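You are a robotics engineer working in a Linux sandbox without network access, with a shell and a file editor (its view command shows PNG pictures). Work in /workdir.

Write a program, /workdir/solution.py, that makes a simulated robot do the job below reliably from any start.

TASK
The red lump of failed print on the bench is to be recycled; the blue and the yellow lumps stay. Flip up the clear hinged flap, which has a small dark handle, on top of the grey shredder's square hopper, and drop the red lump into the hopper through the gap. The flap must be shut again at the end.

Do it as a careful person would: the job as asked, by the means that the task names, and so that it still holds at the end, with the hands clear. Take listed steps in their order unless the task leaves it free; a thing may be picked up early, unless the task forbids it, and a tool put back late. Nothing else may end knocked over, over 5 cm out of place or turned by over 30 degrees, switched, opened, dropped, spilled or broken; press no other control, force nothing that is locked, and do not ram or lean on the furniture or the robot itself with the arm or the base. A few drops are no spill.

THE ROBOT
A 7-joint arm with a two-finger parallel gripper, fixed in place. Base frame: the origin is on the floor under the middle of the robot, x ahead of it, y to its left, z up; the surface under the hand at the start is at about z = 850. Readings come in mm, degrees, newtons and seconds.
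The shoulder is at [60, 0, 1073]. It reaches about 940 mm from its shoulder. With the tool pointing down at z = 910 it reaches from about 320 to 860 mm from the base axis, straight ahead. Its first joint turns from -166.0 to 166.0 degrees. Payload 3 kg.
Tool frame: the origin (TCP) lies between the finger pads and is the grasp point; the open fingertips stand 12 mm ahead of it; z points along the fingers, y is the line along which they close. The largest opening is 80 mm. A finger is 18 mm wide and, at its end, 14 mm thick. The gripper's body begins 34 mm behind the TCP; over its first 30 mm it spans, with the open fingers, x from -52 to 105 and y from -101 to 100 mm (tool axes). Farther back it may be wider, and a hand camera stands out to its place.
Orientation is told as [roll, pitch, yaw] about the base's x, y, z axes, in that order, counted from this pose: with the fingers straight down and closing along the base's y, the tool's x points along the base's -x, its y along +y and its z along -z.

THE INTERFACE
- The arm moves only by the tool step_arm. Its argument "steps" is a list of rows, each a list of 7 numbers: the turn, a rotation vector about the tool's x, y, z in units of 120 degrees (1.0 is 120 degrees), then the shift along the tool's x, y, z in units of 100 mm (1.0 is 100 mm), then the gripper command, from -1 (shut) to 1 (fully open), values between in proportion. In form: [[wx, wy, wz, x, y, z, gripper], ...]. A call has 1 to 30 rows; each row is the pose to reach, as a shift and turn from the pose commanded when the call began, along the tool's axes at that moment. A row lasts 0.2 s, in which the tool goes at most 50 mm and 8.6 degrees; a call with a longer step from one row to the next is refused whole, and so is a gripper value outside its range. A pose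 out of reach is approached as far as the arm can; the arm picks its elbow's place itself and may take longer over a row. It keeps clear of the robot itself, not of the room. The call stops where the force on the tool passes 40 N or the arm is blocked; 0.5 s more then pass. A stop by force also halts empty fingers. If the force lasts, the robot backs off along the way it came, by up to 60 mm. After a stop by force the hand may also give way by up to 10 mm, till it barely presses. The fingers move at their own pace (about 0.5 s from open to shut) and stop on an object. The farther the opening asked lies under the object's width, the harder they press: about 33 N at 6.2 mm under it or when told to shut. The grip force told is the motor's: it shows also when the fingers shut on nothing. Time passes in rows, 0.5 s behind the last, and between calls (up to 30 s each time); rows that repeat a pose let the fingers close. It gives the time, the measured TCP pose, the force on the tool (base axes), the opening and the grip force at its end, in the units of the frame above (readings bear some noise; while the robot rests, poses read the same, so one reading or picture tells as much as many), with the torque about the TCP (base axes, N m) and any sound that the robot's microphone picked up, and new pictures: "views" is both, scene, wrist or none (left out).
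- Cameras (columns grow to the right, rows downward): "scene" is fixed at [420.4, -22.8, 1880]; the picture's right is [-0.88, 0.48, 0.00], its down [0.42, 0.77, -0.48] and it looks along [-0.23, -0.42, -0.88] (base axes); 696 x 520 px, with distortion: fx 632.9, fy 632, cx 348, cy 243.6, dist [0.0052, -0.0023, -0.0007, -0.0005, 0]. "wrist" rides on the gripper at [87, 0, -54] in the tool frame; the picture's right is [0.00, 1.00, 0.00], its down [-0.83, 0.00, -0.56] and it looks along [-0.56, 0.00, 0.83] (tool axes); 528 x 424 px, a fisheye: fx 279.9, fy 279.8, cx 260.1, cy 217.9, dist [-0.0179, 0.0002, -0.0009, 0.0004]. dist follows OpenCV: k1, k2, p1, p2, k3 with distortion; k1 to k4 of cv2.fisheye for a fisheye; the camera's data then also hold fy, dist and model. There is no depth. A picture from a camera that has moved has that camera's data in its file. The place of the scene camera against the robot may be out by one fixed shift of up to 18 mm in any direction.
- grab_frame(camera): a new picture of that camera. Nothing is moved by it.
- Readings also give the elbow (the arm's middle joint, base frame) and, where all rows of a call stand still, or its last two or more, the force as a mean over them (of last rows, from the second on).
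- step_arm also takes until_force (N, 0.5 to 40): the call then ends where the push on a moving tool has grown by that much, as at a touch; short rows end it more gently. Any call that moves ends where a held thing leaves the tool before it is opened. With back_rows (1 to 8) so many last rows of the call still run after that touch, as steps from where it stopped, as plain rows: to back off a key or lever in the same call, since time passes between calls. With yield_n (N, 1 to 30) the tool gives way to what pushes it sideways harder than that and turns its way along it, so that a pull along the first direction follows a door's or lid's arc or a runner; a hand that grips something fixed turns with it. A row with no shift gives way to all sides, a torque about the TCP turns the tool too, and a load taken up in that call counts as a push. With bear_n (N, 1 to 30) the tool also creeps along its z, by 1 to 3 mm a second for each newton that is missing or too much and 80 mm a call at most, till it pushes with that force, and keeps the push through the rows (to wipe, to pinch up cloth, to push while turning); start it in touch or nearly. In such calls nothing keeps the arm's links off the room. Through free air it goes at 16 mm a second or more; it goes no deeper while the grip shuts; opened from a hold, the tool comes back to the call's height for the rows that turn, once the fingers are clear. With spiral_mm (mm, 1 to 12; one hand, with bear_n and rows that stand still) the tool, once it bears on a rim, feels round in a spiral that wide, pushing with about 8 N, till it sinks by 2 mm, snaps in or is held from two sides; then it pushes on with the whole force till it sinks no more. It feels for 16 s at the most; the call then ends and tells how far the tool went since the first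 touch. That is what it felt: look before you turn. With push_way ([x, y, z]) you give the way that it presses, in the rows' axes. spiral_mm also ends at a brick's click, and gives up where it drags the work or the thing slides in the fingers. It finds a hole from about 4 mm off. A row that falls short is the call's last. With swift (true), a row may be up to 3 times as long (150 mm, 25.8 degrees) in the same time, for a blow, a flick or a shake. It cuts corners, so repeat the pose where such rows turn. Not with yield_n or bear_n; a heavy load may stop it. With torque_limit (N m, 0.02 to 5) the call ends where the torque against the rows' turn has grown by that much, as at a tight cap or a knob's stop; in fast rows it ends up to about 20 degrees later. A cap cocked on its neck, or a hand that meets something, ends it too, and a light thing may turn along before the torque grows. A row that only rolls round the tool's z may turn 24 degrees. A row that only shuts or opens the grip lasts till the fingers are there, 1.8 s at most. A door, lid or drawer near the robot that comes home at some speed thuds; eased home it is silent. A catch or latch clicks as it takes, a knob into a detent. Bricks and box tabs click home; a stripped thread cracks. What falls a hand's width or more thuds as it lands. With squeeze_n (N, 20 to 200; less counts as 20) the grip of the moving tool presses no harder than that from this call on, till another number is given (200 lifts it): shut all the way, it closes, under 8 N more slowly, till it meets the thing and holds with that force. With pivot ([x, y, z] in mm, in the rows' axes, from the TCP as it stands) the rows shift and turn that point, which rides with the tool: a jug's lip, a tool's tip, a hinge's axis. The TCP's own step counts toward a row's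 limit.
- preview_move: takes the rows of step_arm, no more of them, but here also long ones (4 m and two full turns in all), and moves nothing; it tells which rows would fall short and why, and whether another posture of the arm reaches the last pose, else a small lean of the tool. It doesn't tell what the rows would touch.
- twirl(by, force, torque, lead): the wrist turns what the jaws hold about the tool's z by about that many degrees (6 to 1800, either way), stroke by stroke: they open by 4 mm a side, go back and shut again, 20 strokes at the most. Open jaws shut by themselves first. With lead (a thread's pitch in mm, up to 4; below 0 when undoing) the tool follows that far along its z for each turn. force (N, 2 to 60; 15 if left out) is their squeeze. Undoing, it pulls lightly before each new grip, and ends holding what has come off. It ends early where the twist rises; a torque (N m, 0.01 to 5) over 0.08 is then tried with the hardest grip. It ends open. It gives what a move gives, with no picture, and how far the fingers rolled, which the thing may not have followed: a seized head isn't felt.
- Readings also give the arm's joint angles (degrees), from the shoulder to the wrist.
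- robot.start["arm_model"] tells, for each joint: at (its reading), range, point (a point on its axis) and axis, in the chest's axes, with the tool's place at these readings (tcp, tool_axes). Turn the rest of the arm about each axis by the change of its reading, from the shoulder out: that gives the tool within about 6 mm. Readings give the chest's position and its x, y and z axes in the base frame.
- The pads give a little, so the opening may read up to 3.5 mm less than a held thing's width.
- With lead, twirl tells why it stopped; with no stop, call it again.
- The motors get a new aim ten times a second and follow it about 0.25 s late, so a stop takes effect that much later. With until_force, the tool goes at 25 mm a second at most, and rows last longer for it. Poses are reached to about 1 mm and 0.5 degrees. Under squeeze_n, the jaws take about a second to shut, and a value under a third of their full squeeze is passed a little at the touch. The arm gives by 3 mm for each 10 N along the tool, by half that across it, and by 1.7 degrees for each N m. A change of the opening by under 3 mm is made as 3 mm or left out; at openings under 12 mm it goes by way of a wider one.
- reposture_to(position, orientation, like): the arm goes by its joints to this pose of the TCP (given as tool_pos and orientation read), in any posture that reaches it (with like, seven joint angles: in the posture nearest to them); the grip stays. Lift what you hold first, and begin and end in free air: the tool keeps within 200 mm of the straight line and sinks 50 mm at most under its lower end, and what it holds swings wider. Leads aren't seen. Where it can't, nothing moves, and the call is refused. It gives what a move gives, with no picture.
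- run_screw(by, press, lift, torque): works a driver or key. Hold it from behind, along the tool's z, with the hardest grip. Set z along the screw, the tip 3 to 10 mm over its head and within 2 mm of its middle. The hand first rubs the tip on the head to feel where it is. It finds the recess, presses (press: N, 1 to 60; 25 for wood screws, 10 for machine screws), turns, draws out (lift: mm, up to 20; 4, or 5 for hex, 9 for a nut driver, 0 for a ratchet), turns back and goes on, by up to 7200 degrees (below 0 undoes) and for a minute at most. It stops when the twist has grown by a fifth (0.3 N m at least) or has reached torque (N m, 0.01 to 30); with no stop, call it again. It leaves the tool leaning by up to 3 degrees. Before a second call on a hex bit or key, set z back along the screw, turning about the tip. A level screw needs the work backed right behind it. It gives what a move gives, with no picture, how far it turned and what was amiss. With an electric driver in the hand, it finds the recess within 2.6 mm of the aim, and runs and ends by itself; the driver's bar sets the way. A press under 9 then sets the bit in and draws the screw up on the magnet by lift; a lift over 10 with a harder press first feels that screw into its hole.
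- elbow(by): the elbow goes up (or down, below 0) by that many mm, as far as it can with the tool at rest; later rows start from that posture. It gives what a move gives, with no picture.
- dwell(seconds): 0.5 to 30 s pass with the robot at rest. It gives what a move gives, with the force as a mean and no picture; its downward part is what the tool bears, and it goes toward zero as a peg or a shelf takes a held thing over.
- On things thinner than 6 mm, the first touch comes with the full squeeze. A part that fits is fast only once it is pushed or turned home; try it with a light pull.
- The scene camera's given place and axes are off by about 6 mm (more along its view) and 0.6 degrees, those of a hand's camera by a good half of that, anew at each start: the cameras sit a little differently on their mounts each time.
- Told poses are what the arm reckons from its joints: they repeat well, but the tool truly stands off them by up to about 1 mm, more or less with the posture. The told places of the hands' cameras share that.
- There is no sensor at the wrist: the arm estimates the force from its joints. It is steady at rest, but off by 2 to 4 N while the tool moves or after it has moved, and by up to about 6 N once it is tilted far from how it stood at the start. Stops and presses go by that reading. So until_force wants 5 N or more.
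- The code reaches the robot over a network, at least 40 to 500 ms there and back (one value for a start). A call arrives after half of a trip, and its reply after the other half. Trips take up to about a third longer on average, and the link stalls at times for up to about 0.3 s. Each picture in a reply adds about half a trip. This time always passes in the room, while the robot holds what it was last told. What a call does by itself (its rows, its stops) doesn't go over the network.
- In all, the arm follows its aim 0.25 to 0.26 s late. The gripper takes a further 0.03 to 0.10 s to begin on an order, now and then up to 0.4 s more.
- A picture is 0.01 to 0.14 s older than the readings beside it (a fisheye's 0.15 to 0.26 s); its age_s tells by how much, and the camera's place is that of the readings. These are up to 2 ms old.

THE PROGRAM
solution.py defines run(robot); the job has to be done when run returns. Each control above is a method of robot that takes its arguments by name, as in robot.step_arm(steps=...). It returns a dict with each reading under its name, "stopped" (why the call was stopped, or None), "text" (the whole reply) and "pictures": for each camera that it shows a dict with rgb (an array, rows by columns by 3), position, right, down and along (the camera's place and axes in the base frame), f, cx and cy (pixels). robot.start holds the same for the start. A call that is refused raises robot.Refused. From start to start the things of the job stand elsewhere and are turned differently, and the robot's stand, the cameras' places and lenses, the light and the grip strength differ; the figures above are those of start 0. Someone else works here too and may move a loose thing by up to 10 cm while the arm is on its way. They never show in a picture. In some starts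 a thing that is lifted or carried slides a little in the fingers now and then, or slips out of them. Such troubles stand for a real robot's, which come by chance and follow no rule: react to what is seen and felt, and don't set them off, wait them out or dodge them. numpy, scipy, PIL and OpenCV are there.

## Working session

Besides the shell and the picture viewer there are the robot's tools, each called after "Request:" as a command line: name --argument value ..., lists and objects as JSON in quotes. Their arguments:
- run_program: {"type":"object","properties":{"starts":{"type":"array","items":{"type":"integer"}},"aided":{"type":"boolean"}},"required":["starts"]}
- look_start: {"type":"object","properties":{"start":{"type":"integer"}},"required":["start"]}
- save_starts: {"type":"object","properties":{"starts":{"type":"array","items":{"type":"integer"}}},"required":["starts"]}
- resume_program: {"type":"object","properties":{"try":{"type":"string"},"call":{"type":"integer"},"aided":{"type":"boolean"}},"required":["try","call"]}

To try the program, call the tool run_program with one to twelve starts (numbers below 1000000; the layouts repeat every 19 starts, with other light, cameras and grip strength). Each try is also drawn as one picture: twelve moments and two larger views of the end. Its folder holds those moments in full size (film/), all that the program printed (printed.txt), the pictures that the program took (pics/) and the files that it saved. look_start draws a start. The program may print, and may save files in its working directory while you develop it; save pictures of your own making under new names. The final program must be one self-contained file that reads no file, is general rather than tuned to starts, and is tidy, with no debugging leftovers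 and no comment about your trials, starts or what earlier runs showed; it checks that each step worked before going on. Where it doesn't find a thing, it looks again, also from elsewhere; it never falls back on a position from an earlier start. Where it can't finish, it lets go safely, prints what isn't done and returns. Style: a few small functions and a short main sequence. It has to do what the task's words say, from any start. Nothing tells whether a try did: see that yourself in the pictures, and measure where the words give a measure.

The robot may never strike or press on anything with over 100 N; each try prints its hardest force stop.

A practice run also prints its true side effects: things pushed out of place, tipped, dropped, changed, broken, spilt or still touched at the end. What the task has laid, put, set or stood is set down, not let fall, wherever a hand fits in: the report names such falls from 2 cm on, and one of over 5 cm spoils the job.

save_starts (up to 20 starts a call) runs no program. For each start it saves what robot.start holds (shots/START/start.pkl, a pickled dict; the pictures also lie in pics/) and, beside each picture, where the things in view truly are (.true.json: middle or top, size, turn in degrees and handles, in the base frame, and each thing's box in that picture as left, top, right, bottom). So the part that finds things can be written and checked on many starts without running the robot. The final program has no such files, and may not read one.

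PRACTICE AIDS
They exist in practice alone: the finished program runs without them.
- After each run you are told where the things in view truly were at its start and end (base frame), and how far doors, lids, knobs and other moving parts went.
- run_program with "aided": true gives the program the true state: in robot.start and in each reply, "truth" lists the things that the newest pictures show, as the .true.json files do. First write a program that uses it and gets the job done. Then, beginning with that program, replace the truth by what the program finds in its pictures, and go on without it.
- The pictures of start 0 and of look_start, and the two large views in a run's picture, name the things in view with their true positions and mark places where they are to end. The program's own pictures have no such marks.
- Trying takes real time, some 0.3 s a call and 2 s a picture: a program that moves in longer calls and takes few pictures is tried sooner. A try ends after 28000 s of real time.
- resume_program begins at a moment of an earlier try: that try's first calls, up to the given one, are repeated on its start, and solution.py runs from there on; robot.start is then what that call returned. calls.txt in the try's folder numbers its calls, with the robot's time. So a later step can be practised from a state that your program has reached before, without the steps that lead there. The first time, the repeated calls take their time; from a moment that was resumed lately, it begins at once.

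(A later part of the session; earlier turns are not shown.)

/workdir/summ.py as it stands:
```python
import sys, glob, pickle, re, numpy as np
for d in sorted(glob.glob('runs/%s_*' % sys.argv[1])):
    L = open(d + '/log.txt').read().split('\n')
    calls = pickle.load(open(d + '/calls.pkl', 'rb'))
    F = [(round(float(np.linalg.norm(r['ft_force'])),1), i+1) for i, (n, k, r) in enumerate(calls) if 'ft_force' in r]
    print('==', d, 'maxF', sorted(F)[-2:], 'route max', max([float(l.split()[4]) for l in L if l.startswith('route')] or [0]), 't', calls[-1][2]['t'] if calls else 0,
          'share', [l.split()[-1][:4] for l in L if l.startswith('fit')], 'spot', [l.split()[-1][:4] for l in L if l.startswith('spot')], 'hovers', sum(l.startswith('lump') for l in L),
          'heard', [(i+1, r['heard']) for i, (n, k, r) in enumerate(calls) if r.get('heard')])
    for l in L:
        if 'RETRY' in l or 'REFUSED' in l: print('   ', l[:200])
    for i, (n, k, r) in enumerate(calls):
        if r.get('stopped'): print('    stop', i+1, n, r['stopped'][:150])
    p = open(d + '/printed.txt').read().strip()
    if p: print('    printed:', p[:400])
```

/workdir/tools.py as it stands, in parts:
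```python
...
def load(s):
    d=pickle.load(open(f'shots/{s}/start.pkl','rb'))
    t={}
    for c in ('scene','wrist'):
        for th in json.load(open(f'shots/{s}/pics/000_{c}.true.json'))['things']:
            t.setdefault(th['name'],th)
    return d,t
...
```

Request:
run_program --starts '[1330,1331,1332,1333,1334,1335,1336,1337,1338,1339]'

```text
start 1330: the program ran to its end; ended at 100 s after 60 calls; force stops 0; side effects: none; picture: runs/025_start1330/film.png
truly, at the start (base frame, mm): failed print middle [511.0, -287.0, 863.0], turned 126.0 degrees; shredder hopper top [250.0, -450.0, 1015.0], turned 180.0 degrees
truly, at the end (base frame, mm): failed print middle [259.0, -451.0, 1024.0], turned 49.0 degrees; shredder hopper top [250.0, -450.0, 1015.0], turned 180.0 degrees; shredder lid middle [250.0, -446.0, 1101.0], turned to -0.0 degrees (shut 0.0, open 100.0); front shredder rotor middle [250.0, -424.0, 995.0], turned to 0.1 degrees (shut 0.0, open 360.0); plastic shredder power switch middle [372.0, -365.0, 975.0], turned to 7.0 degrees (shut -7.0, open 7.0); rear shredder rotor middle [250.0, -476.0, 995.0], turned to -0.0 degrees (shut 0.0, open 360.0); plastic shredder run button middle [422.0, -367.0, 980.0], slid to -0.0 (shut 0.0, open 3.0); flake cup middle [250.0, -450.0, 891.0], turned 180.0 degrees; failed print middle [401.0, -300.0, 863.0], turned -40.0 degrees
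truly, parts that move: shredder lid turns from 0 (shut) to 100 (open) degrees: -0 at the start, -0 to 84.7 on the way, -0 at the end; plastic shredder run button slides from 0 (shut) to 3 (open) mm: -0 at the start, -0 to -0 on the way, -0 at the end; plastic shredder power switch turns from -7 (shut) to 7 (open) degrees: 7 at the start, 7 to 7 on the way, 7 at the end; front shredder rotor turns from 0 (shut) to 360 (open) degrees: 0 at the start, 0 to 0.1 on the way, 0.1 at the end; rear shredder rotor turns from 0 (shut) to 360 (open) degrees: 0 at the start, 0 to 0 on the way, -0 at the end

start 1331: the program ran to its end; ended at 101 s after 62 calls; force stops 0; side effects: none; picture: runs/025_start1331/film.png
truly, at the start (base frame, mm): failed print middle [308.0, 257.0, 863.0], turned -35.0 degrees; shredder hopper top [500.0, 300.0, 1015.0], turned -90.0 degrees; shredder lid middle [496.0, 300.0, 1101.0], turned to -0.0 degrees (shut 0.0, open 100.0); plastic shredder power switch middle [415.0, 422.0, 975.0], turned to 7.0 degrees (shut -7.0, open 7.0); plastic shredder run button middle [417.0, 472.0, 980.0], slid to -0.0 (shut 0.0, open 3.0)
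truly, at the end (base frame, mm): failed print middle [499.0, 305.0, 1024.0], turned 138.0 degrees; shredder hopper top [500.0, 300.0, 1015.0], turned -90.0 degrees; shredder lid middle [496.0, 300.0, 1101.0], turned to -0.0 degrees (shut 0.0, open 100.0); front shredder rotor middle [474.0, 300.0, 995.0], turned to -0.0 degrees (shut 0.0, open 360.0); plastic shredder power switch middle [415.0, 422.0, 975.0], turned to 7.0 degrees (shut -7.0, open 7.0); rear shredder rotor middle [526.0, 300.0, 995.0], turned to -0.0 degrees (shut 0.0, open 360.0); plastic shredder run button middle [417.0, 472.0, 980.0], slid to -0.0 (shut 0.0, open 3.0); flake cup middle [500.0, 300.0, 891.0], turned -90.0 degrees; failed print middle [350.0, 385.0, 863.0], turned 50.0 degrees
truly, parts that move: shredder lid turns from 0 (shut) to 100 (open) degrees: -0 at the start, -0 to 85.1 on the way, -0 at the end; plastic shredder power switch turns from -7 (shut) to 7 (open) degrees: 7 at the start, 7 to 7 on the way, 7 at the end; plastic shredder run button slides from 0 (shut) to 3 (open) mm: -0 at the start, -0 to -0 on the way, -0 at the end; front shredder rotor turns from 0 (shut) to 360 (open) degrees: 0 at the start, 0 to 0 on the way, -0 at the end; rear shredder rotor turns from 0 (shut) to 360 (open) degrees: 0 at the start, 0 to 0 on the way, -0 at the end

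start 1332: the program ran to its end; ended at 98 s after 58 calls; force stops 0; side effects: none; picture: runs/025_start1332/film.png
truly, at the start (base frame, mm): failed print middle [243.0, 208.0, 863.0], turned 106.0 degrees
truly, at the end (base frame, mm): failed print middle [450.0, 328.0, 1025.0], turned -4.0 degrees; shredder lid middle [446.0, 300.0, 1101.0], turned to -0.0 degrees (shut 0.0, open 100.0); front shredder rotor middle [424.0, 300.0, 995.0], turned to 0.0 degrees (shut 0.0, open 360.0); plastic shredder power switch middle [365.0, 422.0, 975.0], turned to 7.0 degrees (shut -7.0, open 7.0); rear shredder rotor middle [476.0, 300.0, 995.0], turned to 0.0 degrees (shut 0.0, open 360.0); plastic shredder run button middle [367.0, 472.0, 980.0], slid to -0.0 (shut 0.0, open 3.0); failed print middle [300.0, 308.0, 863.0], turned 50.0 degrees; flake cup middle [450.0, 300.0, 891.0], turned -90.0 degrees; failed print middle [240.0, 358.0, 863.0], turned 100.0 degrees
truly, parts that move: shredder lid turns from 0 (shut) to 100 (open) degrees: -0 at the start, -0 to 84.7 on the way, -0 at the end; front shredder rotor turns from 0 (shut) to 360 (open) degrees: 0 at the start, 0 to 0 on the way, 0 at the end; plastic shredder power switch turns from -7 (shut) to 7 (open) degrees: 7 at the start, 7 to 7 on the way, 7 at the end; rear shredder rotor turns from 0 (shut) to 360 (open) degrees: 0 at the start, 0 to 0 on the way, 0 at the end; plastic shredder run button slides from 0 (shut) to 3 (open) mm: -0 at the start, -0 to -0 on the way, -0 at the end

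start 1333: the program ran to its end; ended at 116 s after 59 calls; force stops 0; side effects: none; picture: runs/025_start1333/film.png
truly, at the start (base frame, mm): failed print middle [632.0, 404.0, 863.0], turned 61.0 degrees; shredder hopper top [350.0, 600.0, 1015.0], turned 0.0 degrees
truly, at the end (base frame, mm): failed print middle [350.0, 598.0, 1025.0], turned -13.0 degrees; shredder lid middle [350.0, 596.0, 1101.0], turned to -0.0 degrees (shut 0.0, open 100.0); front shredder rotor middle [350.0, 574.0, 995.0], turned to 0.0 degrees (shut 0.0, open 360.0); plastic shredder power switch middle [228.0, 515.0, 975.0], turned to 7.0 degrees (shut -7.0, open 7.0); rear shredder rotor middle [350.0, 626.0, 995.0], turned to -0.0 degrees (shut 0.0, open 360.0); plastic shredder run button middle [178.0, 517.0, 980.0], slid to -0.0 (shut 0.0, open 3.0); failed print middle [345.0, 450.0, 863.0], turned 140.0 degrees; flake cup middle [350.0, 600.0, 891.0], turned 0.0 degrees; failed print middle [295.0, 390.0, 863.0], turned -170.0 degrees
truly, parts that move: shredder lid turns from 0 (shut) to 100 (open) degrees: -0 at the start, -0 to 69.7 on the way, -0 at the end; front shredder rotor turns from 0 (shut) to 360 (open) degrees: 0 at the start, 0 to 0 on the way, 0 at the end; rear shredder rotor turns from 0 (shut) to 360 (open) degrees: 0 at the start, 0 to 0 on the way, -0 at the end; plastic shredder power switch turns from -7 (shut) to 7 (open) degrees: 7 at the start, 7 to 7 on the way, 7 at the end; plastic shredder run button slides from 0 (shut) to 3 (open) mm: -0 at the start, -0 to -0 on the way, -0 at the end; filament extruder heater switch turns from -7 (shut) to 7 (open) degrees: -7 at the start, -7 to -7 on the way, -7 at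 the end; filament extruder auger switch turns from -7 (shut) to 7 (open) degrees: -7 at the start, -7 to -7 on the way, -7 at the end

start 1334: the program ran to its end; ended at 107 s after 59 calls; force stops 0; side effects: none; picture: runs/025_start1334/film.png
truly, at the start (base frame, mm): failed print middle [192.0, -239.0, 863.0], turned -76.0 degrees; shredder hopper top [530.0, -177.0, 1015.0], turned -135.0 degrees; shredder lid middle [527.0, -173.0, 1101.0], turned to -0.0 degrees (shut 0.0, open 100.0); front shredder rotor middle [512.0, -158.0, 995.0], turned to 0.0 degrees (shut 0.0, open 360.0); rear shredder rotor middle [549.0, -195.0, 995.0], turned to 0.0 degrees (shut 0.0, open 360.0); plastic shredder power switch middle [556.0, -30.0, 975.0], turned to 7.0 degrees (shut -7.0, open 7.0); plastic shredder run button middle [593.0, 4.0, 980.0], slid to -0.0 (shut 0.0, open 3.0)
truly, at the end (base frame, mm): failed print middle [568.0, -180.0, 1034.0], turned 81.0 degrees; shredder hopper top [530.0, -177.0, 1015.0], turned -135.0 degrees; shredder lid middle [527.0, -173.0, 1101.0], turned to -0.0 degrees (shut 0.0, open 100.0); front shredder rotor middle [512.0, -158.0, 995.0], turned to 0.0 degrees (shut 0.0, open 360.0); plastic shredder power switch middle [556.0, -30.0, 975.0], turned to 7.0 degrees (shut -7.0, open 7.0); rear shredder rotor middle [549.0, -195.0, 995.0], turned to -0.0 degrees (shut 0.0, open 360.0); plastic shredder run button middle [593.0, 4.0, 980.0], slid to -0.0 (shut 0.0, open 3.0); failed print middle [426.0, -68.0, 863.0], turned 5.0 degrees; flake cup middle [530.0, -177.0, 891.0], turned -135.0 degrees; failed print middle [419.0, 9.0, 863.0], turned 55.0 degrees
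truly, parts that move: shredder lid turns from 0 (shut) to 100 (open) degrees: -0 at the start, -0 to 84.8 on the way, -0 at the end; front shredder rotor turns from 0 (shut) to 360 (open) degrees: 0 at the start, 0 to 0 on the way, 0 at the end; rear shredder rotor turns from 0 (shut) to 360 (open) degrees: 0 at the start, 0 to 0 on the way, -0 at the end; plastic shredder power switch turns from -7 (shut) to 7 (open) degrees: 7 at the start, 7 to 7 on the way, 7 at the end; plastic shredder run button slides from 0 (shut) to 3 (open) mm: -0 at the start, -0 to -0 on the way, -0 at the end; filament extruder heater switch turns from -7 (shut) to 7 (open) degrees: -7 at the start, -7 to -7 on the way, -7 at the end; filament extruder auger switch turns from -7 (shut) to 7 (open) degrees: -7 at the start, -7 to -7 on the way, -7 at the end

start 1335: the program ran to its end; ended at 126 s after 63 calls; force stops 0; side effects: none; picture: runs/025_start1335/film.png
truly, at the start (base frame, mm): failed print middle [45.0, 727.0, 863.0], turned -107.0 degrees; shredder lid middle [174.0, 739.0, 1101.0], turned to -0.0 degrees (shut 0.0, open 100.0)
truly, at the end (base frame, mm): failed print middle [176.0, 741.0, 1025.0], turned -56.0 degrees; shredder lid middle [174.0, 739.0, 1101.0], turned to -0.0 degrees (shut 0.0, open 100.0); plastic shredder power switch middle [30.0, 768.0, 975.0], turned to 7.0 degrees (shut -7.0, open 7.0); rear shredder rotor middle [195.0, 761.0, 995.0], turned to -0.0 degrees (shut 0.0, open 360.0); plastic shredder run button middle [-4.0, 805.0, 980.0], slid to -0.0 (shut 0.0, open 3.0); flake cup middle [177.0, 742.0, 891.0], turned -45.0 degrees
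truly, parts that move: shredder lid turns from 0 (shut) to 100 (open) degrees: -0 at the start, -0 to 60.4 on the way, -0 at the end; filament extruder heater switch turns from -7 (shut) to 7 (open) degrees: -7 at the start, -7 to -7 on the way, -7 at the end; filament extruder auger switch turns from -7 (shut) to 7 (open) degrees: -7 at the start, -7 to -7 on the way, -7 at the end; feed reel turns from 0 (shut) to 360 (open) degrees: -0 at the start, -0 to -0 on the way, -0 at the end; front shredder rotor turns from 0 (shut) to 360 (open) degrees: 0 at the start, 0 to 0 on the way, 0 at the end; rear shredder rotor turns from 0 (shut) to 360 (open) degrees: 0 at the start, 0 to 0 on the way, -0 at the end; plastic shredder power switch turns from -7 (shut) to 7 (open) degrees: 7 at the start, 7 to 7 on the way, 7 at the end; plastic shredder run button slides from 0 (shut) to 3 (open) mm: -0 at the start, -0 to -0 on the way, -0 at the end

start 1336: the program ran to its end; ended at 99 s after 62 calls; force stops 0; side effects: none; picture: runs/025_start1336/film.png
truly, at the start (base frame, mm): failed print middle [276.0, 221.0, 863.0], turned -24.0 degrees; shredder hopper top [450.0, 300.0, 1015.0], turned -90.0 degrees; shredder lid middle [446.0, 300.0, 1101.0], turned to -0.0 degrees (shut 0.0, open 100.0); front shredder rotor middle [424.0, 300.0, 995.0], turned to 0.0 degrees (shut 0.0, open 360.0); rear shredder rotor middle [476.0, 300.0, 995.0], turned to 0.0 degrees (shut 0.0, open 360.0)
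truly, at the end (base frame, mm): failed print middle [445.0, 271.0, 1028.0], turned 136.0 degrees; shredder lid middle [446.0, 300.0, 1101.0], turned to -0.0 degrees (shut 0.0, open 100.0); plastic shredder power switch middle [365.0, 422.0, 975.0], turned to 7.0 degrees (shut -7.0, open 7.0); rear shredder rotor middle [476.0, 300.0, 995.0], turned to 0.0 degrees (shut 0.0, open 360.0); plastic shredder run button middle [367.0, 472.0, 980.0], slid to -0.0 (shut 0.0, open 3.0); flake cup middle [450.0, 300.0, 891.0], turned -90.0 degrees; failed print middle [300.0, 382.0, 863.0], turned 50.0 degrees
truly, parts that move: shredder lid turns from 0 (shut) to 100 (open) degrees: -0 at the start, -0 to 85 on the way, -0 at the end; front shredder rotor turns from 0 (shut) to 360 (open) degrees: 0 at the start, 0 to 0 on the way, 0 at the end; rear shredder rotor turns from 0 (shut) to 360 (open) degrees: 0 at the start, 0 to 0 on the way, 0 at the end; plastic shredder power switch turns from -7 (shut) to 7 (open) degrees: 7 at the start, 7 to 7 on the way, 7 at the end; plastic shredder run button slides from 0 (shut) to 3 (open) mm: -0 at the start, -0 to -0 on the way, -0 at the end

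start 1337: the program ran to its end; ended at 111 s after 67 calls; force stops 0; side effects: none; picture: runs/025_start1337/film.png
truly, at the start (base frame, mm): failed print middle [327.0, 466.0, 863.0], turned -98.0 degrees; shredder lid middle [496.0, 550.0, 1101.0], turned to -0.0 degrees (shut 0.0, open 100.0)
truly, at the end (base frame, mm): failed print middle [502.0, 594.0, 1025.0], turned 63.0 degrees; shredder lid middle [496.0, 550.0, 1101.0], turned to -0.0 degrees (shut 0.0, open 100.0); plastic shredder power switch middle [415.0, 672.0, 975.0], turned to 7.0 degrees (shut -7.0, open 7.0); rear shredder rotor middle [526.0, 550.0, 995.0], turned to 0.0 degrees (shut 0.0, open 360.0); plastic shredder run button middle [417.0, 722.0, 980.0], slid to -0.0 (shut 0.0, open 3.0); flake cup middle [500.0, 550.0, 891.0], turned -90.0 degrees
truly, parts that move: shredder lid turns from 0 (shut) to 100 (open) degrees: -0 at the start, -0 to 78.3 on the way, -0 at the end; front shredder rotor turns from 0 (shut) to 360 (open) degrees: 0 at the start, 0 to 0 on the way, -0 at the end; rear shredder rotor turns from 0 (shut) to 360 (open) degrees: 0 at the start, 0 to 0 on the way, 0 at the end; plastic shredder power switch turns from -7 (shut) to 7 (open) degrees: 7 at the start, 7 to 7 on the way, 7 at the end; plastic shredder run button slides from 0 (shut) to 3 (open) mm: -0 at the start, -0 to -0 on the way, -0 at the end

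start 1338: the program ran to its end; ended at 99 s after 62 calls; force stops 0; side effects: none; picture: runs/025_start1338/film.png
truly, at the start (base frame, mm): failed print middle [275.0, 250.0, 863.0], turned 82.0 degrees; failed print middle [698.0, 256.0, 1463.0], turned -89.0 degrees; test cube middle [697.0, 307.0, 1462.0], turned -87.0 degrees; shredder lid middle [446.0, 300.0, 1101.0], turned to -0.0 degrees (shut 0.0, open 100.0)
truly, at the end (base frame, mm): failed print middle [450.0, 302.0, 1024.0], turned -141.0 degrees; shredder lid middle [446.0, 300.0, 1101.0], turned to -0.0 degrees (shut 0.0, open 100.0); front shredder rotor middle [424.0, 300.0, 995.0], turned to -0.0 degrees (shut 0.0, open 360.0); plastic shredder power switch middle [365.0, 422.0, 975.0], turned to 7.0 degrees (shut -7.0, open 7.0); rear shredder rotor middle [476.0, 300.0, 995.0], turned to 0.0 degrees (shut 0.0, open 360.0); plastic shredder run button middle [367.0, 472.0, 980.0], slid to -0.0 (shut 0.0, open 3.0); test cube middle [697.0, 307.0, 1462.0], turned -87.0 degrees; failed print middle [698.0, 256.0, 1463.0], turned -89.0 degrees; flake cup middle [450.0, 300.0, 891.0], turned -90.0 degrees; failed print middle [300.0, 382.0, 863.0], turned 50.0 degrees; failed print middle [240.0, 432.0, 863.0], turned 100.0 degrees
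truly, parts that move: shredder lid turns from 0 (shut) to 100 (open) degrees: -0 at the start, -0 to 84.7 on the way, -0 at the end; rear shredder rotor turns from 0 (shut) to 360 (open) degrees: 0 at the start, 0 to 0 on the way, 0 at the end; front shredder rotor turns from 0 (shut) to 360 (open) degrees: 0 at the start, 0 to 0 on the way, -0 at the end; plastic shredder power switch turns from -7 (shut) to 7 (open) degrees: 7 at the start, 7 to 7 on the way, 7 at the end; plastic shredder run button slides from 0 (shut) to 3 (open) mm: -0 at the start, -0 to -0 on the way, -0 at the end

start 1339: the program ran to its end; ended at 111 s after 62 calls; force stops 0; side effects: none; picture: runs/025_start1339/film.png
truly, at the start (base frame, mm): failed print middle [257.0, 301.0, 863.0], turned -70.0 degrees; shredder hopper top [500.0, 250.0, 1015.0], turned -90.0 degrees; shredder lid middle [496.0, 250.0, 1101.0], turned to -0.0 degrees (shut 0.0, open 100.0); front shredder rotor middle [474.0, 250.0, 995.0], turned to 0.0 degrees (shut 0.0, open 360.0); rear shredder rotor middle [526.0, 250.0, 995.0], turned to 0.0 degrees (shut 0.0, open 360.0)
truly, at the end (base frame, mm): failed print middle [500.0, 265.0, 1025.0], turned 176.0 degrees; shredder hopper top [500.0, 250.0, 1015.0], turned -90.0 degrees; shredder lid middle [496.0, 250.0, 1101.0], turned to -0.0 degrees (shut 0.0, open 100.0); front shredder rotor middle [474.0, 250.0, 995.0], turned to 0.0 degrees (shut 0.0, open 360.0); plastic shredder power switch middle [415.0, 372.0, 975.0], turned to 7.0 degrees (shut -7.0, open 7.0); rear shredder rotor middle [526.0, 250.0, 995.0], turned to -0.0 degrees (shut 0.0, open 360.0); plastic shredder run button middle [417.0, 422.0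, 980.0], slid to -0.0 (shut 0.0, open 3.0); flake cup middle [500.0, 250.0, 891.0], turned -90.0 degrees
truly, parts that move: shredder lid turns from 0 (shut) to 100 (open) degrees: -0 at the start, -0 to 85.4 on the way, -0 at the end; front shredder rotor turns from 0 (shut) to 360 (open) degrees: 0 at the start, 0 to 0 on the way, 0 at the end; rear shredder rotor turns from 0 (shut) to 360 (open) degrees: 0 at the start, 0 to 0 on the way, -0 at the end; plastic shredder power switch turns from -7 (shut) to 7 (open) degrees: 7 at the start, 7 to 7 on the way, 7 at the end; plastic shredder run button slides from 0 (shut) to 3 (open) mm: -0 at the start, -0 to -0 on the way, -0 at the end
```

Request:
run_program --starts '[1340,1341,1342,1343,1344,1345,1346,1347,1348]'

```text
start 1340: the program ran to its end; ended at 110 s after 58 calls; force stops 0; side effects: none; picture: runs/026_start1340/film.png
truly, at the start (base frame, mm): failed print middle [345.0, 597.0, 863.0], turned 49.0 degrees; shredder hopper top [106.0, 672.0, 1015.0], turned 45.0 degrees
truly, at the end (base frame, mm): failed print middle [110.0, 639.0, 1034.0], turned 91.0 degrees; shredder lid middle [109.0, 669.0, 1101.0], turned to -0.0 degrees (shut 0.0, open 100.0); front shredder rotor middle [124.0, 653.0, 995.0], turned to 0.0 degrees (shut 0.0, open 360.0); plastic shredder power switch middle [80.0, 525.0, 975.0], turned to 7.0 degrees (shut -7.0, open 7.0); rear shredder rotor middle [88.0, 690.0, 995.0], turned to 0.0 degrees (shut 0.0, open 360.0); plastic shredder run button middle [43.0, 491.0, 980.0], slid to -0.0 (shut 0.0, open 3.0); failed print middle [215.0, 569.0, 863.0], turned -175.0 degrees; flake cup middle [106.0, 672.0, 891.0], turned 45.0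 degrees; failed print middle [222.0, 491.0, 863.0], turned -125.0 degrees
truly, parts that move: shredder lid turns from 0 (shut) to 100 (open) degrees: -0 at the start, -0 to 75.3 on the way, -0 at the end; front shredder rotor turns from 0 (shut) to 360 (open) degrees: 0 at the start, 0 to 0 on the way, 0 at the end; plastic shredder power switch turns from -7 (shut) to 7 (open) degrees: 7 at the start, 7 to 7 on the way, 7 at the end; rear shredder rotor turns from 0 (shut) to 360 (open) degrees: 0 at the start, 0 to 0 on the way, 0 at the end; plastic shredder run button slides from 0 (shut) to 3 (open) mm: -0 at the start, -0 to -0 on the way, -0 at the end; filament extruder heater switch turns from -7 (shut) to 7 (open) degrees: -7 at the start, -7 to -7 on the way, -7 at the end

start 1341: the program ran to its end; ended at 111 s after 62 calls; force stops 0; side effects: none; picture: runs/026_start1341/film.png
truly, at the start (base frame, mm): failed print middle [296.0, 237.0, 863.0], turned 141.0 degrees; shredder hopper top [450.0, 300.0, 1015.0], turned -90.0 degrees; shredder lid middle [446.0, 300.0, 1101.0], turned to -0.0 degrees (shut 0.0, open 100.0); plastic shredder run button middle [367.0, 472.0, 980.0], slid to -0.0 (shut 0.0, open 3.0); plastic shredder power switch middle [365.0, 422.0, 975.0], turned to 7.0 degrees (shut -7.0, open 7.0); front shredder rotor middle [424.0, 300.0, 995.0], turned to 0.0 degrees (shut 0.0, open 360.0)
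truly, at the end (base frame, mm): failed print middle [414.0, 328.0, 1033.0], turned 55.0 degrees; shredder hopper top [450.0, 300.0, 1015.0], turned -90.0 degrees; shredder lid middle [446.0, 300.0, 1101.0], turned to -0.0 degrees (shut 0.0, open 100.0); front shredder rotor middle [424.0, 300.0, 995.0], turned to -0.0 degrees (shut 0.0, open 360.0); plastic shredder power switch middle [365.0, 422.0, 975.0], turned to 7.0 degrees (shut -7.0, open 7.0); rear shredder rotor middle [476.0, 300.0, 995.0], turned to -0.0 degrees (shut 0.0, open 360.0); plastic shredder run button middle [367.0, 472.0, 980.0], slid to -0.0 (shut 0.0, open 3.0); flake cup middle [450.0, 300.0, 891.0], turned -90.0 degrees; failed print middle [300.0, 415.0, 863.0], turned 50.0 degrees
truly, parts that move: shredder lid turns from 0 (shut) to 100 (open) degrees: -0 at the start, -0 to 85.4 on the way, -0 at the end; plastic shredder run button slides from 0 (shut) to 3 (open) mm: -0 at the start, -0 to -0 on the way, -0 at the end; plastic shredder power switch turns from -7 (shut) to 7 (open) degrees: 7 at the start, 7 to 7 on the way, 7 at the end; front shredder rotor turns from 0 (shut) to 360 (open) degrees: 0 at the start, 0 to 0 on the way, -0 at the end; rear shredder rotor turns from 0 (shut) to 360 (open) degrees: 0 at the start, 0 to 0 on the way, -0 at the end

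start 1342: the program ran to its end; ended at 104 s after 61 calls; force stops 0; side effects: none; picture: runs/026_start1342/film.png
truly, at the start (base frame, mm): failed print middle [360.0, 579.0, 863.0], turned -48.0 degrees; shredder hopper top [601.0, 459.0, 1015.0], turned -45.0 degrees; plastic shredder run button middle [421.0, 522.0, 980.0], slid to -0.0 (shut 0.0, open 3.0); plastic shredder power switch middle [454.0, 485.0, 975.0], turned to 7.0 degrees (shut -7.0, open 7.0)
truly, at the end (base frame, mm): failed print middle [624.0, 436.0, 1024.0], turned 84.0 degrees; shredder hopper top [601.0, 459.0, 1015.0], turned -45.0 degrees; shredder lid middle [598.0, 456.0, 1101.0], turned to -0.0 degrees (shut 0.0, open 100.0); front shredder rotor middle [583.0, 441.0, 995.0], turned to -0.1 degrees (shut 0.0, open 360.0); plastic shredder power switch middle [454.0, 485.0, 975.0], turned to 7.0 degrees (shut -7.0, open 7.0); rear shredder rotor middle [620.0, 478.0, 995.0], turned to -0.0 degrees (shut 0.0, open 360.0); plastic shredder run button middle [421.0, 522.0, 980.0], slid to -0.0 (shut 0.0, open 3.0); flake cup middle [601.0, 459.0, 891.0], turned -45.0 degrees
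truly, parts that move: plastic shredder run button slides from 0 (shut) to 3 (open) mm: -0 at the start, -0 to -0 on the way, -0 at the end; plastic shredder power switch turns from -7 (shut) to 7 (open) degrees: 7 at the start, 7 to 7 on the way, 7 at the end; shredder lid turns from 0 (shut) to 100 (open) degrees: -0 at the start, -0 to 60.8 on the way, -0 at the end; front shredder rotor turns from 0 (shut) to 360 (open) degrees: 0 at the start, -0.1 to 0 on the way, -0.1 at the end; rear shredder rotor turns from 0 (shut) to 360 (open) degrees: 0 at the start, 0 to 0 on the way, -0 at the end

start 1343: the program ran to its end; ended at 112 s after 58 calls; force stops 0; side effects: none; picture: runs/026_start1343/film.png
truly, at the start (base frame, mm): failed print middle [197.0, 259.0, 863.0], turned -155.0 degrees; shredder hopper top [450.0, 300.0, 1015.0], turned -90.0 degrees; shredder lid middle [446.0, 300.0, 1101.0], turned to -0.0 degrees (shut 0.0, open 100.0); plastic shredder run button middle [367.0, 472.0, 980.0], slid to -0.0 (shut 0.0, open 3.0); plastic shredder power switch middle [365.0, 422.0, 975.0], turned to 7.0 degrees (shut -7.0, open 7.0)
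truly, at the end (base frame, mm): failed print middle [479.0, 315.0, 1033.0], turned -9.0 degrees; shredder hopper top [450.0, 300.0, 1015.0], turned -90.0 degrees; shredder lid middle [446.0, 300.0, 1101.0], turned to -0.0 degrees (shut 0.0, open 100.0); front shredder rotor middle [424.0, 300.0, 995.0], turned to -0.0 degrees (shut 0.0, open 360.0); plastic shredder power switch middle [365.0, 422.0, 975.0], turned to 7.0 degrees (shut -7.0, open 7.0); rear shredder rotor middle [476.0, 300.0, 995.0], turned to -0.0 degrees (shut 0.0, open 360.0); plastic shredder run button middle [367.0, 472.0, 980.0], slid to -0.0 (shut 0.0, open 3.0); flake cup middle [450.0, 300.0, 891.0], turned -90.0 degrees; failed print middle [300.0, 387.0, 863.0], turned 50.0 degrees
truly, parts that move: shredder lid turns from 0 (shut) to 100 (open) degrees: -0 at the start, -0 to 84.3 on the way, -0 at the end; plastic shredder run button slides from 0 (shut) to 3 (open) mm: -0 at the start, -0 to -0 on the way, -0 at the end; plastic shredder power switch turns from -7 (shut) to 7 (open) degrees: 7 at the start, 7 to 7 on the way, 7 at the end; front shredder rotor turns from 0 (shut) to 360 (open) degrees: 0 at the start, 0 to 0 on the way, -0 at the end; rear shredder rotor turns from 0 (shut) to 360 (open) degrees: 0 at the start, 0 to 0 on the way, -0 at the end

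start 1344: the program ran to its end; ended at 99 s after 61 calls; force stops 0; side effects: none; picture: runs/026_start1344/film.png
truly, at the start (base frame, mm): failed print middle [299.0, 395.0, 863.0], turned -22.0 degrees; shredder hopper top [450.0, 250.0, 1015.0], turned -90.0 degrees; shredder lid middle [446.0, 250.0, 1101.0], turned to -0.0 degrees (shut 0.0, open 100.0); rear shredder rotor middle [476.0, 250.0, 995.0], turned to 0.0 degrees (shut 0.0, open 360.0); front shredder rotor middle [424.0, 250.0, 995.0], turned to 0.0 degrees (shut 0.0, open 360.0)
truly, at the end (base frame, mm): failed print middle [449.0, 272.0, 1024.0], turned -41.0 degrees; shredder hopper top [450.0, 250.0, 1015.0], turned -90.0 degrees; shredder lid middle [446.0, 250.0, 1101.0], turned to -0.0 degrees (shut 0.0, open 100.0); front shredder rotor middle [424.0, 250.0, 995.0], turned to 0.0 degrees (shut 0.0, open 360.0); plastic shredder power switch middle [365.0, 372.0, 975.0], turned to 7.0 degrees (shut -7.0, open 7.0); rear shredder rotor middle [476.0, 250.0, 995.0], turned to -0.0 degrees (shut 0.0, open 360.0); plastic shredder run button middle [367.0, 422.0, 980.0], slid to -0.0 (shut 0.0, open 3.0); failed print middle [300.0, 299.0, 863.0], turned 50.0 degrees; flake cup middle [450.0, 250.0, 891.0], turned -90.0 degrees; failed print middle [240.0, 349.0, 863.0], turned 100.0 degrees
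truly, parts that move: shredder lid turns from 0 (shut) to 100 (open) degrees: -0 at the start, -0 to 84.8 on the way, -0 at the end; rear shredder rotor turns from 0 (shut) to 360 (open) degrees: 0 at the start, 0 to 0 on the way, -0 at the end; front shredder rotor turns from 0 (shut) to 360 (open) degrees: 0 at the start, 0 to 0 on the way, 0 at the end; plastic shredder power switch turns from -7 (shut) to 7 (open) degrees: 7 at the start, 7 to 7 on the way, 7 at the end; plastic shredder run button slides from 0 (shut) to 3 (open) mm: -0 at the start, -0 to -0 on the way, -0 at the end

start 1345: the program ran to its end; ended at 98 s after 58 calls; force stops 0; side effects: none; picture: runs/026_start1345/film.png
truly, at the start (base frame, mm): failed print middle [444.0, -48.0, 863.0], turned 115.0 degrees; shredder hopper top [530.0, -106.0, 1015.0], turned -135.0 degrees; shredder lid middle [527.0, -103.0, 1101.0], turned to -0.0 degrees (shut 0.0, open 100.0); front shredder rotor middle [512.0, -88.0, 995.0], turned to 0.0 degrees (shut 0.0, open 360.0); rear shredder rotor middle [549.0, -124.0, 995.0], turned to 0.0 degrees (shut 0.0, open 360.0); plastic shredder power switch middle [556.0, 41.0, 975.0], turned to 7.0 degrees (shut -7.0, open 7.0)
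truly, at the end (base frame, mm): failed print middle [506.0, -78.0, 1032.0], turned 103.0 degrees; shredder hopper top [530.0, -106.0, 1015.0], turned -135.0 degrees; shredder lid middle [527.0, -103.0, 1101.0], turned to -0.0 degrees (shut 0.0, open 100.0); front shredder rotor middle [512.0, -88.0, 995.0], turned to 0.0 degrees (shut 0.0, open 360.0); plastic shredder power switch middle [556.0, 41.0, 975.0], turned to 7.0 degrees (shut -7.0, open 7.0); rear shredder rotor middle [549.0, -124.0, 995.0], turned to 0.0 degrees (shut 0.0, open 360.0); plastic shredder run button middle [593.0, 74.0, 980.0], slid to -0.0 (shut 0.0, open 3.0); flake cup middle [530.0, -106.0, 891.0], turned -135.0 degrees; failed print middle [477.0, 53.0, 863.0], turned 5.0 degrees; failed print middle [470.0, 131.0, 863.0], turned 55.0 degrees
truly, parts that move: shredder lid turns from 0 (shut) to 100 (open) degrees: -0 at the start, -0 to 84.2 on the way, -0 at the end; front shredder rotor turns from 0 (shut) to 360 (open) degrees: 0 at the start, 0 to 0 on the way, 0 at the end; rear shredder rotor turns from 0 (shut) to 360 (open) degrees: 0 at the start, 0 to 0 on the way, 0 at the end; plastic shredder power switch turns from -7 (shut) to 7 (open) degrees: 7 at the start, 7 to 7 on the way, 7 at the end; plastic shredder run button slides from 0 (shut) to 3 (open) mm: -0 at the start, -0 to -0 on the way, -0 at the end

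start 1346: the program ran to its end; ended at 111 s after 59 calls; force stops 0; side effects: none; picture: runs/026_start1346/film.png
truly, at the start (base frame, mm): failed print middle [570.0, 460.0, 863.0], turned -11.0 degrees; shredder hopper top [700.0, 250.0, 1015.0], turned -90.0 degrees
truly, at the end (base frame, mm): failed print middle [700.0, 237.0, 1024.0], turned 40.0 degrees; shredder lid middle [696.0, 250.0, 1101.0], turned to -0.0 degrees (shut 0.0, open 100.0); plastic shredder power switch middle [615.0, 372.0, 975.0], turned to 7.0 degrees (shut -7.0, open 7.0); rear shredder rotor middle [726.0, 250.0, 995.0], turned to -0.0 degrees (shut 0.0, open 360.0); plastic shredder run button middle [617.0, 422.0, 980.0], slid to -0.0 (shut 0.0, open 3.0); flake cup middle [700.0, 250.0, 891.0], turned -90.0 degrees; failed print middle [550.0, 337.0, 863.0], turned 50.0 degrees
truly, parts that move: shredder lid turns from 0 (shut) to 100 (open) degrees: -0 at the start, -0 to 63.8 on the way, -0 at the end; front shredder rotor turns from 0 (shut) to 360 (open) degrees: 0 at the start, 0 to 0 on the way, 0 at the end; rear shredder rotor turns from 0 (shut) to 360 (open) degrees: 0 at the start, 0 to 0 on the way, -0 at the end; plastic shredder power switch turns from -7 (shut) to 7 (open) degrees: 7 at the start, 7 to 7 on the way, 7 at the end; plastic shredder run button slides from 0 (shut) to 3 (open) mm: -0 at the start, -0 to -0 on the way, -0 at the end

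start 1347: the program ran to its end; ended at 101 s after 61 calls; force stops 1, the hardest at 40 N; side effects: none; picture: runs/026_start1347/film.png
truly, at the start (base frame, mm): failed print middle [607.0, 484.0, 863.0], turned 16.0 degrees; shredder hopper top [318.0, 530.0, 1015.0], turned 45.0 degrees; shredder lid middle [321.0, 527.0, 1101.0], turned to -0.0 degrees (shut 0.0, open 100.0); plastic shredder run button middle [255.0, 350.0, 980.0], slid to -0.0 (shut 0.0, open 3.0); plastic shredder power switch middle [292.0, 384.0, 975.0], turned to 7.0 degrees (shut -7.0, open 7.0); front shredder rotor middle [337.0, 512.0, 995.0], turned to 0.0 degrees (shut 0.0, open 360.0); rear shredder rotor middle [300.0, 549.0, 995.0], turned to 0.0 degrees (shut 0.0, open 360.0)
truly, at the end (base frame, mm): failed print middle [310.0, 519.0, 1025.0], turned -115.0 degrees; shredder hopper top [318.0, 530.0, 1015.0], turned 45.0 degrees; shredder lid middle [321.0, 527.0, 1101.0], turned to -0.0 degrees (shut 0.0, open 100.0); front shredder rotor middle [337.0, 512.0, 995.0], turned to 0.0 degrees (shut 0.0, open 360.0); plastic shredder power switch middle [292.0, 384.0, 975.0], turned to 7.0 degrees (shut -7.0, open 7.0); rear shredder rotor middle [300.0, 549.0, 995.0], turned to 0.0 degrees (shut 0.0, open 360.0); plastic shredder run button middle [255.0, 350.0, 980.0], slid to -0.0 (shut 0.0, open 3.0); flake cup middle [318.0, 530.0, 891.0], turned 45.0 degrees; failed print middle [374.0, 374.0, 863.0], turned -175.0 degrees; failed print middle [381.0, 296.0, 863.0], turned -125.0 degrees
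truly, parts that move: shredder lid turns from 0 (shut) to 100 (open) degrees: -0 at the start, -0 to 84.9 on the way, -0 at the end; plastic shredder run button slides from 0 (shut) to 3 (open) mm: -0 at the start, -0 to -0 on the way, -0 at the end; plastic shredder power switch turns from -7 (shut) to 7 (open) degrees: 7 at the start, 7 to 7 on the way, 7 at the end; front shredder rotor turns from 0 (shut) to 360 (open) degrees: 0 at the start, 0 to 0 on the way, 0 at the end; rear shredder rotor turns from 0 (shut) to 360 (open) degrees: 0 at the start, 0 to 0 on the way, 0 at the end; filament extruder heater switch turns from -7 (shut) to 7 (open) degrees: -7 at the start, -7 to -7 on the way, -7 at the end; filament extruder auger switch turns from -7 (shut) to 7 (open) degrees: -7 at the start, -7 to -7 on the way, -7 at the end

start 1348: the program ran to its end; ended at 113 s after 58 calls; force stops 0; side effects: none; picture: runs/026_start1348/film.png
truly, at the start (base frame, mm): failed print middle [620.0, 313.0, 863.0], turned -63.0 degrees; shredder lid middle [350.0, 496.0, 1101.0], turned to -0.0 degrees (shut 0.0, open 100.0); plastic shredder run button middle [178.0, 417.0, 980.0], slid to -0.0 (shut 0.0, open 3.0); plastic shredder power switch middle [228.0, 415.0, 975.0], turned to 7.0 degrees (shut -7.0, open 7.0); front shredder rotor middle [350.0, 474.0, 995.0], turned to 0.0 degrees (shut 0.0, open 360.0); rear shredder rotor middle [350.0, 526.0, 995.0], turned to 0.0 degrees (shut 0.0, open 360.0)
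truly, at the end (base frame, mm): shredder lid middle [350.0, 496.0, 1101.0], turned to -0.0 degrees (shut 0.0, open 100.0); front shredder rotor middle [350.0, 474.0, 995.0], turned to 0.0 degrees (shut 0.0, open 360.0); plastic shredder power switch middle [228.0, 415.0, 975.0], turned to 7.0 degrees (shut -7.0, open 7.0); rear shredder rotor middle [350.0, 526.0, 995.0], turned to 0.0 degrees (shut 0.0, open 360.0); plastic shredder run button middle [178.0, 417.0, 980.0], slid to -0.0 (shut 0.0, open 3.0); failed print middle [345.0, 350.0, 863.0], turned 140.0 degrees; flake cup middle [350.0, 500.0, 891.0], turned 0.0 degrees; failed print middle [295.0, 290.0, 863.0], turned -170.0 degrees
truly, parts that move: shredder lid turns from 0 (shut) to 100 (open) degrees: -0 at the start, -0 to 78.7 on the way, -0 at the end; plastic shredder run button slides from 0 (shut) to 3 (open) mm: -0 at the start, -0 to -0 on the way, -0 at the end; plastic shredder power switch turns from -7 (shut) to 7 (open) degrees: 7 at the start, 7 to 7 on the way, 7 at the end; front shredder rotor turns from 0 (shut) to 360 (open) degrees: 0 at the start, 0 to 0 on the way, 0 at the end; rear shredder rotor turns from 0 (shut) to 360 (open) degrees: 0 at the start, 0 to 0 on the way, 0 at the end; filament extruder heater switch turns from -7 (shut) to 7 (open) degrees: -7 at the start, -7 to -7 on the way, -7 at the end; filament extruder auger switch turns from -7 (shut) to 7 (open) degrees: -7 at the start, -7 to -7 on the way, -7 at the end
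```

```bash
cd /workdir && python3 summ.py 025 | cut -c1-190; python3 summ.py 026 | cut -c1-190
```

```text
== runs/025_start1330 maxF [(5.4, 54), (5.7, 21)] route max 358.0 t 99.6 share ['0.93'] spot ['0.83'] hovers 1 heard [(54, 'click')]
== runs/025_start1331 maxF [(6.6, 19), (7.5, 55)] route max 301.0 t 101.1 share ['0.95'] spot ['0.80'] hovers 1 heard [(56, 'click')]
== runs/025_start1332 maxF [(7.0, 52), (11.2, 51)] route max 285.0 t 97.8 share ['0.94'] spot ['0.82'] hovers 1 heard [(52, 'click')]
== runs/025_start1333 maxF [(13.0, 54), (16.2, 53)] route max 387.0 t 115.5 share ['0.96'] spot ['0.84'] hovers 1 heard [(54, 'click')]
== runs/025_start1334 maxF [(7.5, 53), (7.6, 52)] route max 230.0 t 107.0 share ['0.96'] spot ['0.86'] hovers 1 heard [(53, 'click')]
== runs/025_start1335 maxF [(14.1, 58), (14.6, 57)] route max 1312.0 t 125.6 share ['0.95'] spot ['0.85'] hovers 1 heard [(58, 'click')]
== runs/025_start1336 maxF [(6.0, 54), (8.8, 55)] route max 242.0 t 99.2 share ['0.96'] spot ['0.86'] hovers 1 heard [(56, 'click')]
== runs/025_start1337 maxF [(6.5, 59), (7.2, 20)] route max 380.0 t 111.1 share ['0.96'] spot ['0.86'] hovers 1 heard [(60, 'click')]
== runs/025_start1338 maxF [(7.6, 54), (10.1, 55)] route max 270.0 t 99.1 share ['0.95'] spot ['0.87'] hovers 1 heard [(56, 'click')]
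== runs/025_start1339 maxF [(10.5, 56), (13.0, 55)] route max 198.0 t 111.3 share ['0.95'] spot ['0.88'] hovers 1 heard [(56, 'click')]
== runs/026_start1340 maxF [(9.8, 53), (11.2, 52)] route max 235.0 t 109.7 share ['0.96'] spot ['0.79'] hovers 1 heard [(53, 'click')]
== runs/026_start1341 maxF [(7.2, 56), (9.8, 55)] route max 256.0 t 111.1 share ['0.95'] spot ['0.82'] hovers 1 heard [(56, 'click')]
== runs/026_start1342 maxF [(13.6, 53), (14.4, 54)] route max 387.0 t 103.6 share ['0.97'] spot ['0.83'] hovers 1 heard [(55, 'click')]
== runs/026_start1343 maxF [(10.0, 50), (12.1, 51)] route max 175.0 t 111.7 share ['0.96'] spot ['0.82'] hovers 1 heard [(52, 'click')]
== runs/026_start1344 maxF [(8.5, 53), (10.4, 54)] route max 260.0 t 99.3 share ['0.96'] spot ['0.87'] hovers 1 heard [(55, 'click')]
== runs/026_start1345 maxF [(5.7, 52), (9.2, 51)] route max 323.0 t 97.5 share ['0.93'] spot ['0.82'] hovers 1 heard [(52, 'click')]
== runs/026_start1346 maxF [(5.8, 19), (6.6, 52)] route max 246.0 t 111.3 share ['0.94'] spot ['0.83'] hovers 1 heard [(53, 'click')]
== runs/026_start1347 maxF [(9.4, 53), (11.7, 54)] route max 390.0 t 100.7 share ['0.96'] spot ['0.79'] hovers 1 heard [(55, 'click')]
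    stop 55 step_arm stopped in row 1: the force on the tool passed its limit at 40 N (the readings are from after the stop); the commanded pose is now the measured one
== runs/026_start1348 maxF [(7.6, 51), (9.3, 52)] route max 404.0 t 112.7 share ['0.96'] spot ['0.83'] hovers 1 heard [(53, 'click')]
```

```bash
cd /workdir && cat hop.py; python3 hop.py 025 026; grep -n -B8 -A6 "passed its limit" runs/026_start1347/log.txt | cut -c1-200; for d in runs/025_* runs/026_*; do python3 - "$d" <<'E'
import pickle,sys,numpy as np
c=pickle.load(open(sys.argv[1]+'/calls.pkl','rb'))
g=[(r['finger_gap'],r['grasp_force']) for n,k,r in c if 'finger_gap' in r and 15<r['finger_gap']<44 and r['grasp_force']>5]
print(sys.argv[1], [x[0] for x in g], g[0][1])
E
done
```

```text
import sys, glob, numpy as np, cv2, pickle, re
from PIL import Image, ImageDraw
import sol_dev as S
tiles = []
for pat in sys.argv[1:]:
  for d in sorted(glob.glob('runs/%s_*' % pat)):
    f = sorted(glob.glob(d + '/pics/*_wrist.png'))[-1]
    im = Image.open(f).convert('RGB').crop((180, 85, 340, 245)).resize((200, 200))
    ImageDraw.Draw(im).text((2, 2), d[5:], fill=(255, 255, 0))
    tiles.append(np.array(im))
while len(tiles) % 6: tiles.append(np.zeros_like(tiles[0]))
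Image.fromarray(np.vstack([np.hstack(tiles[i:i+6]) for i in range(0, len(tiles), 6)])).save('pics/hop.png')
52-   50 step 83.0 [256.7, 591.8, 1210.7] F [-0.1, -0.4, -0.1] gap 22.3 0.0   
53-   51 step 84.1 [256.8, 591.8, 1210.7] F [0.4, -0.5, 0.1] gap 9.4 33.9   
54-   52 step 88.9 [343.7, 505.3, 1144.3] F [-2.4, -4.0, 2.8] gap 9.7 34.0   
55-flap 6.117055488203906
56-   53 step 90.2 [345.8, 503.1, 1135.5] F [-1.9, -3.7, 8.4] gap 9.7 33.8   
57-flap 1.3068762936062477
58-   54 step 91.0 [346.0, 503.1, 1134.8] F [-2.4, -4.0, 10.7] gap 9.7 34.6   
59-flap 0.9395766739411329
60:   55 step 91.9 [346.7, 502.5, 1131.8] F [-0.3, -1.9, 2.6] gap 9.7 34.2 stopped in row 1: the force on the tool passed its limit at 40 N (the readings are from af  ['heard: click', 'stops so far: 1
61-flap -0.6831951727426322
62-   56 step 93.1 [346.7, 502.6, 1131.8] F [0.1, -2.1, 2.0] gap 21.6 0.1   ['stops so far: 1, the hardest at 40 N']
63-   57 step 94.2 [340.6, 508.2, 1180.5] F [0.9, -2.2, -0.3] gap 21.6 0.1   ['stops so far: 1, the hardest at 40 N']
64-route 26 1 2 138
65-   58 step 95.6 [340.2, 508.7, 1181.4] F [0.9, -2.2, -0.9] gap 79.6 0.0   ['stops so far: 1, the hardest at 40 N']
66-   59 repo 97.3 [368.4, 478.6, 1210.1] F [0.8, -1.2, -0.1] gap 79.6 0.0   ['stops so far: 1, the hardest at 40 N']
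runs/025_start1330 [29.1, 29.1, 29.1, 29.1, 29.1, 29.1, 29.1, 29.1] 28.4
runs/025_start1331 [29.0, 29.0, 29.0, 29.0, 29.0, 29.0, 29.0, 29.0, 29.0, 29.0] 32.0
runs/025_start1332 [32.0, 32.0, 32.0, 32.0, 32.0, 32.0, 32.0] 33.6
runs/025_start1333 [32.9, 32.9, 32.9, 32.9, 32.9, 32.9, 32.9, 32.9] 44.5
runs/025_start1334 [33.8, 33.8, 33.8, 32.5, 32.5, 32.5] 26.4
runs/025_start1335 [33.0, 33.0, 33.0, 33.0, 33.0, 33.0] 41.3
runs/025_start1336 [33.2, 33.2, 33.2, 33.2, 33.2, 33.2, 33.2, 33.2] 22.8
runs/025_start1337 [32.8, 32.8, 32.8, 32.8, 32.8, 32.8, 32.8, 32.8, 32.8, 32.8, 32.8, 32.8] 22.3
runs/025_start1338 [29.2, 29.2, 29.2, 29.2, 29.2, 29.2, 28.9, 28.9] 27.6
runs/025_start1339 [29.1, 28.5, 28.5, 28.5, 28.5, 28.5] 19.7
runs/026_start1340 [32.6, 32.6, 31.4, 31.4, 28.1, 28.1] 42.0
runs/026_start1341 [31.0, 31.0, 31.0, 29.7, 29.7, 29.7, 29.7, 29.7] 22.0
runs/026_start1342 [29.1, 29.1, 29.1, 29.1, 29.1, 29.1, 29.1, 29.1, 29.1] 27.9
runs/026_start1343 [32.7, 32.7, 32.7, 32.7, 32.7, 32.7, 32.7] 38.6
runs/026_start1344 [32.6, 32.6, 32.3, 32.3, 32.3, 32.3] 39.3
runs/026_start1345 [32.5, 32.5, 32.5, 28.7, 28.7, 28.7] 37.0
runs/026_start1346 [29.3, 29.3, 29.3, 29.3, 29.3, 29.3] 23.8
runs/026_start1347 [30.6, 30.6, 30.6, 30.4, 30.4, 30.4, 30.4, 30.4, 30.4, 30.4] 34.0
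runs/026_start1348 [32.2, 32.2, 29.9, 29.9, 29.9, 29.9, 29.9, 29.9] 25.2
```

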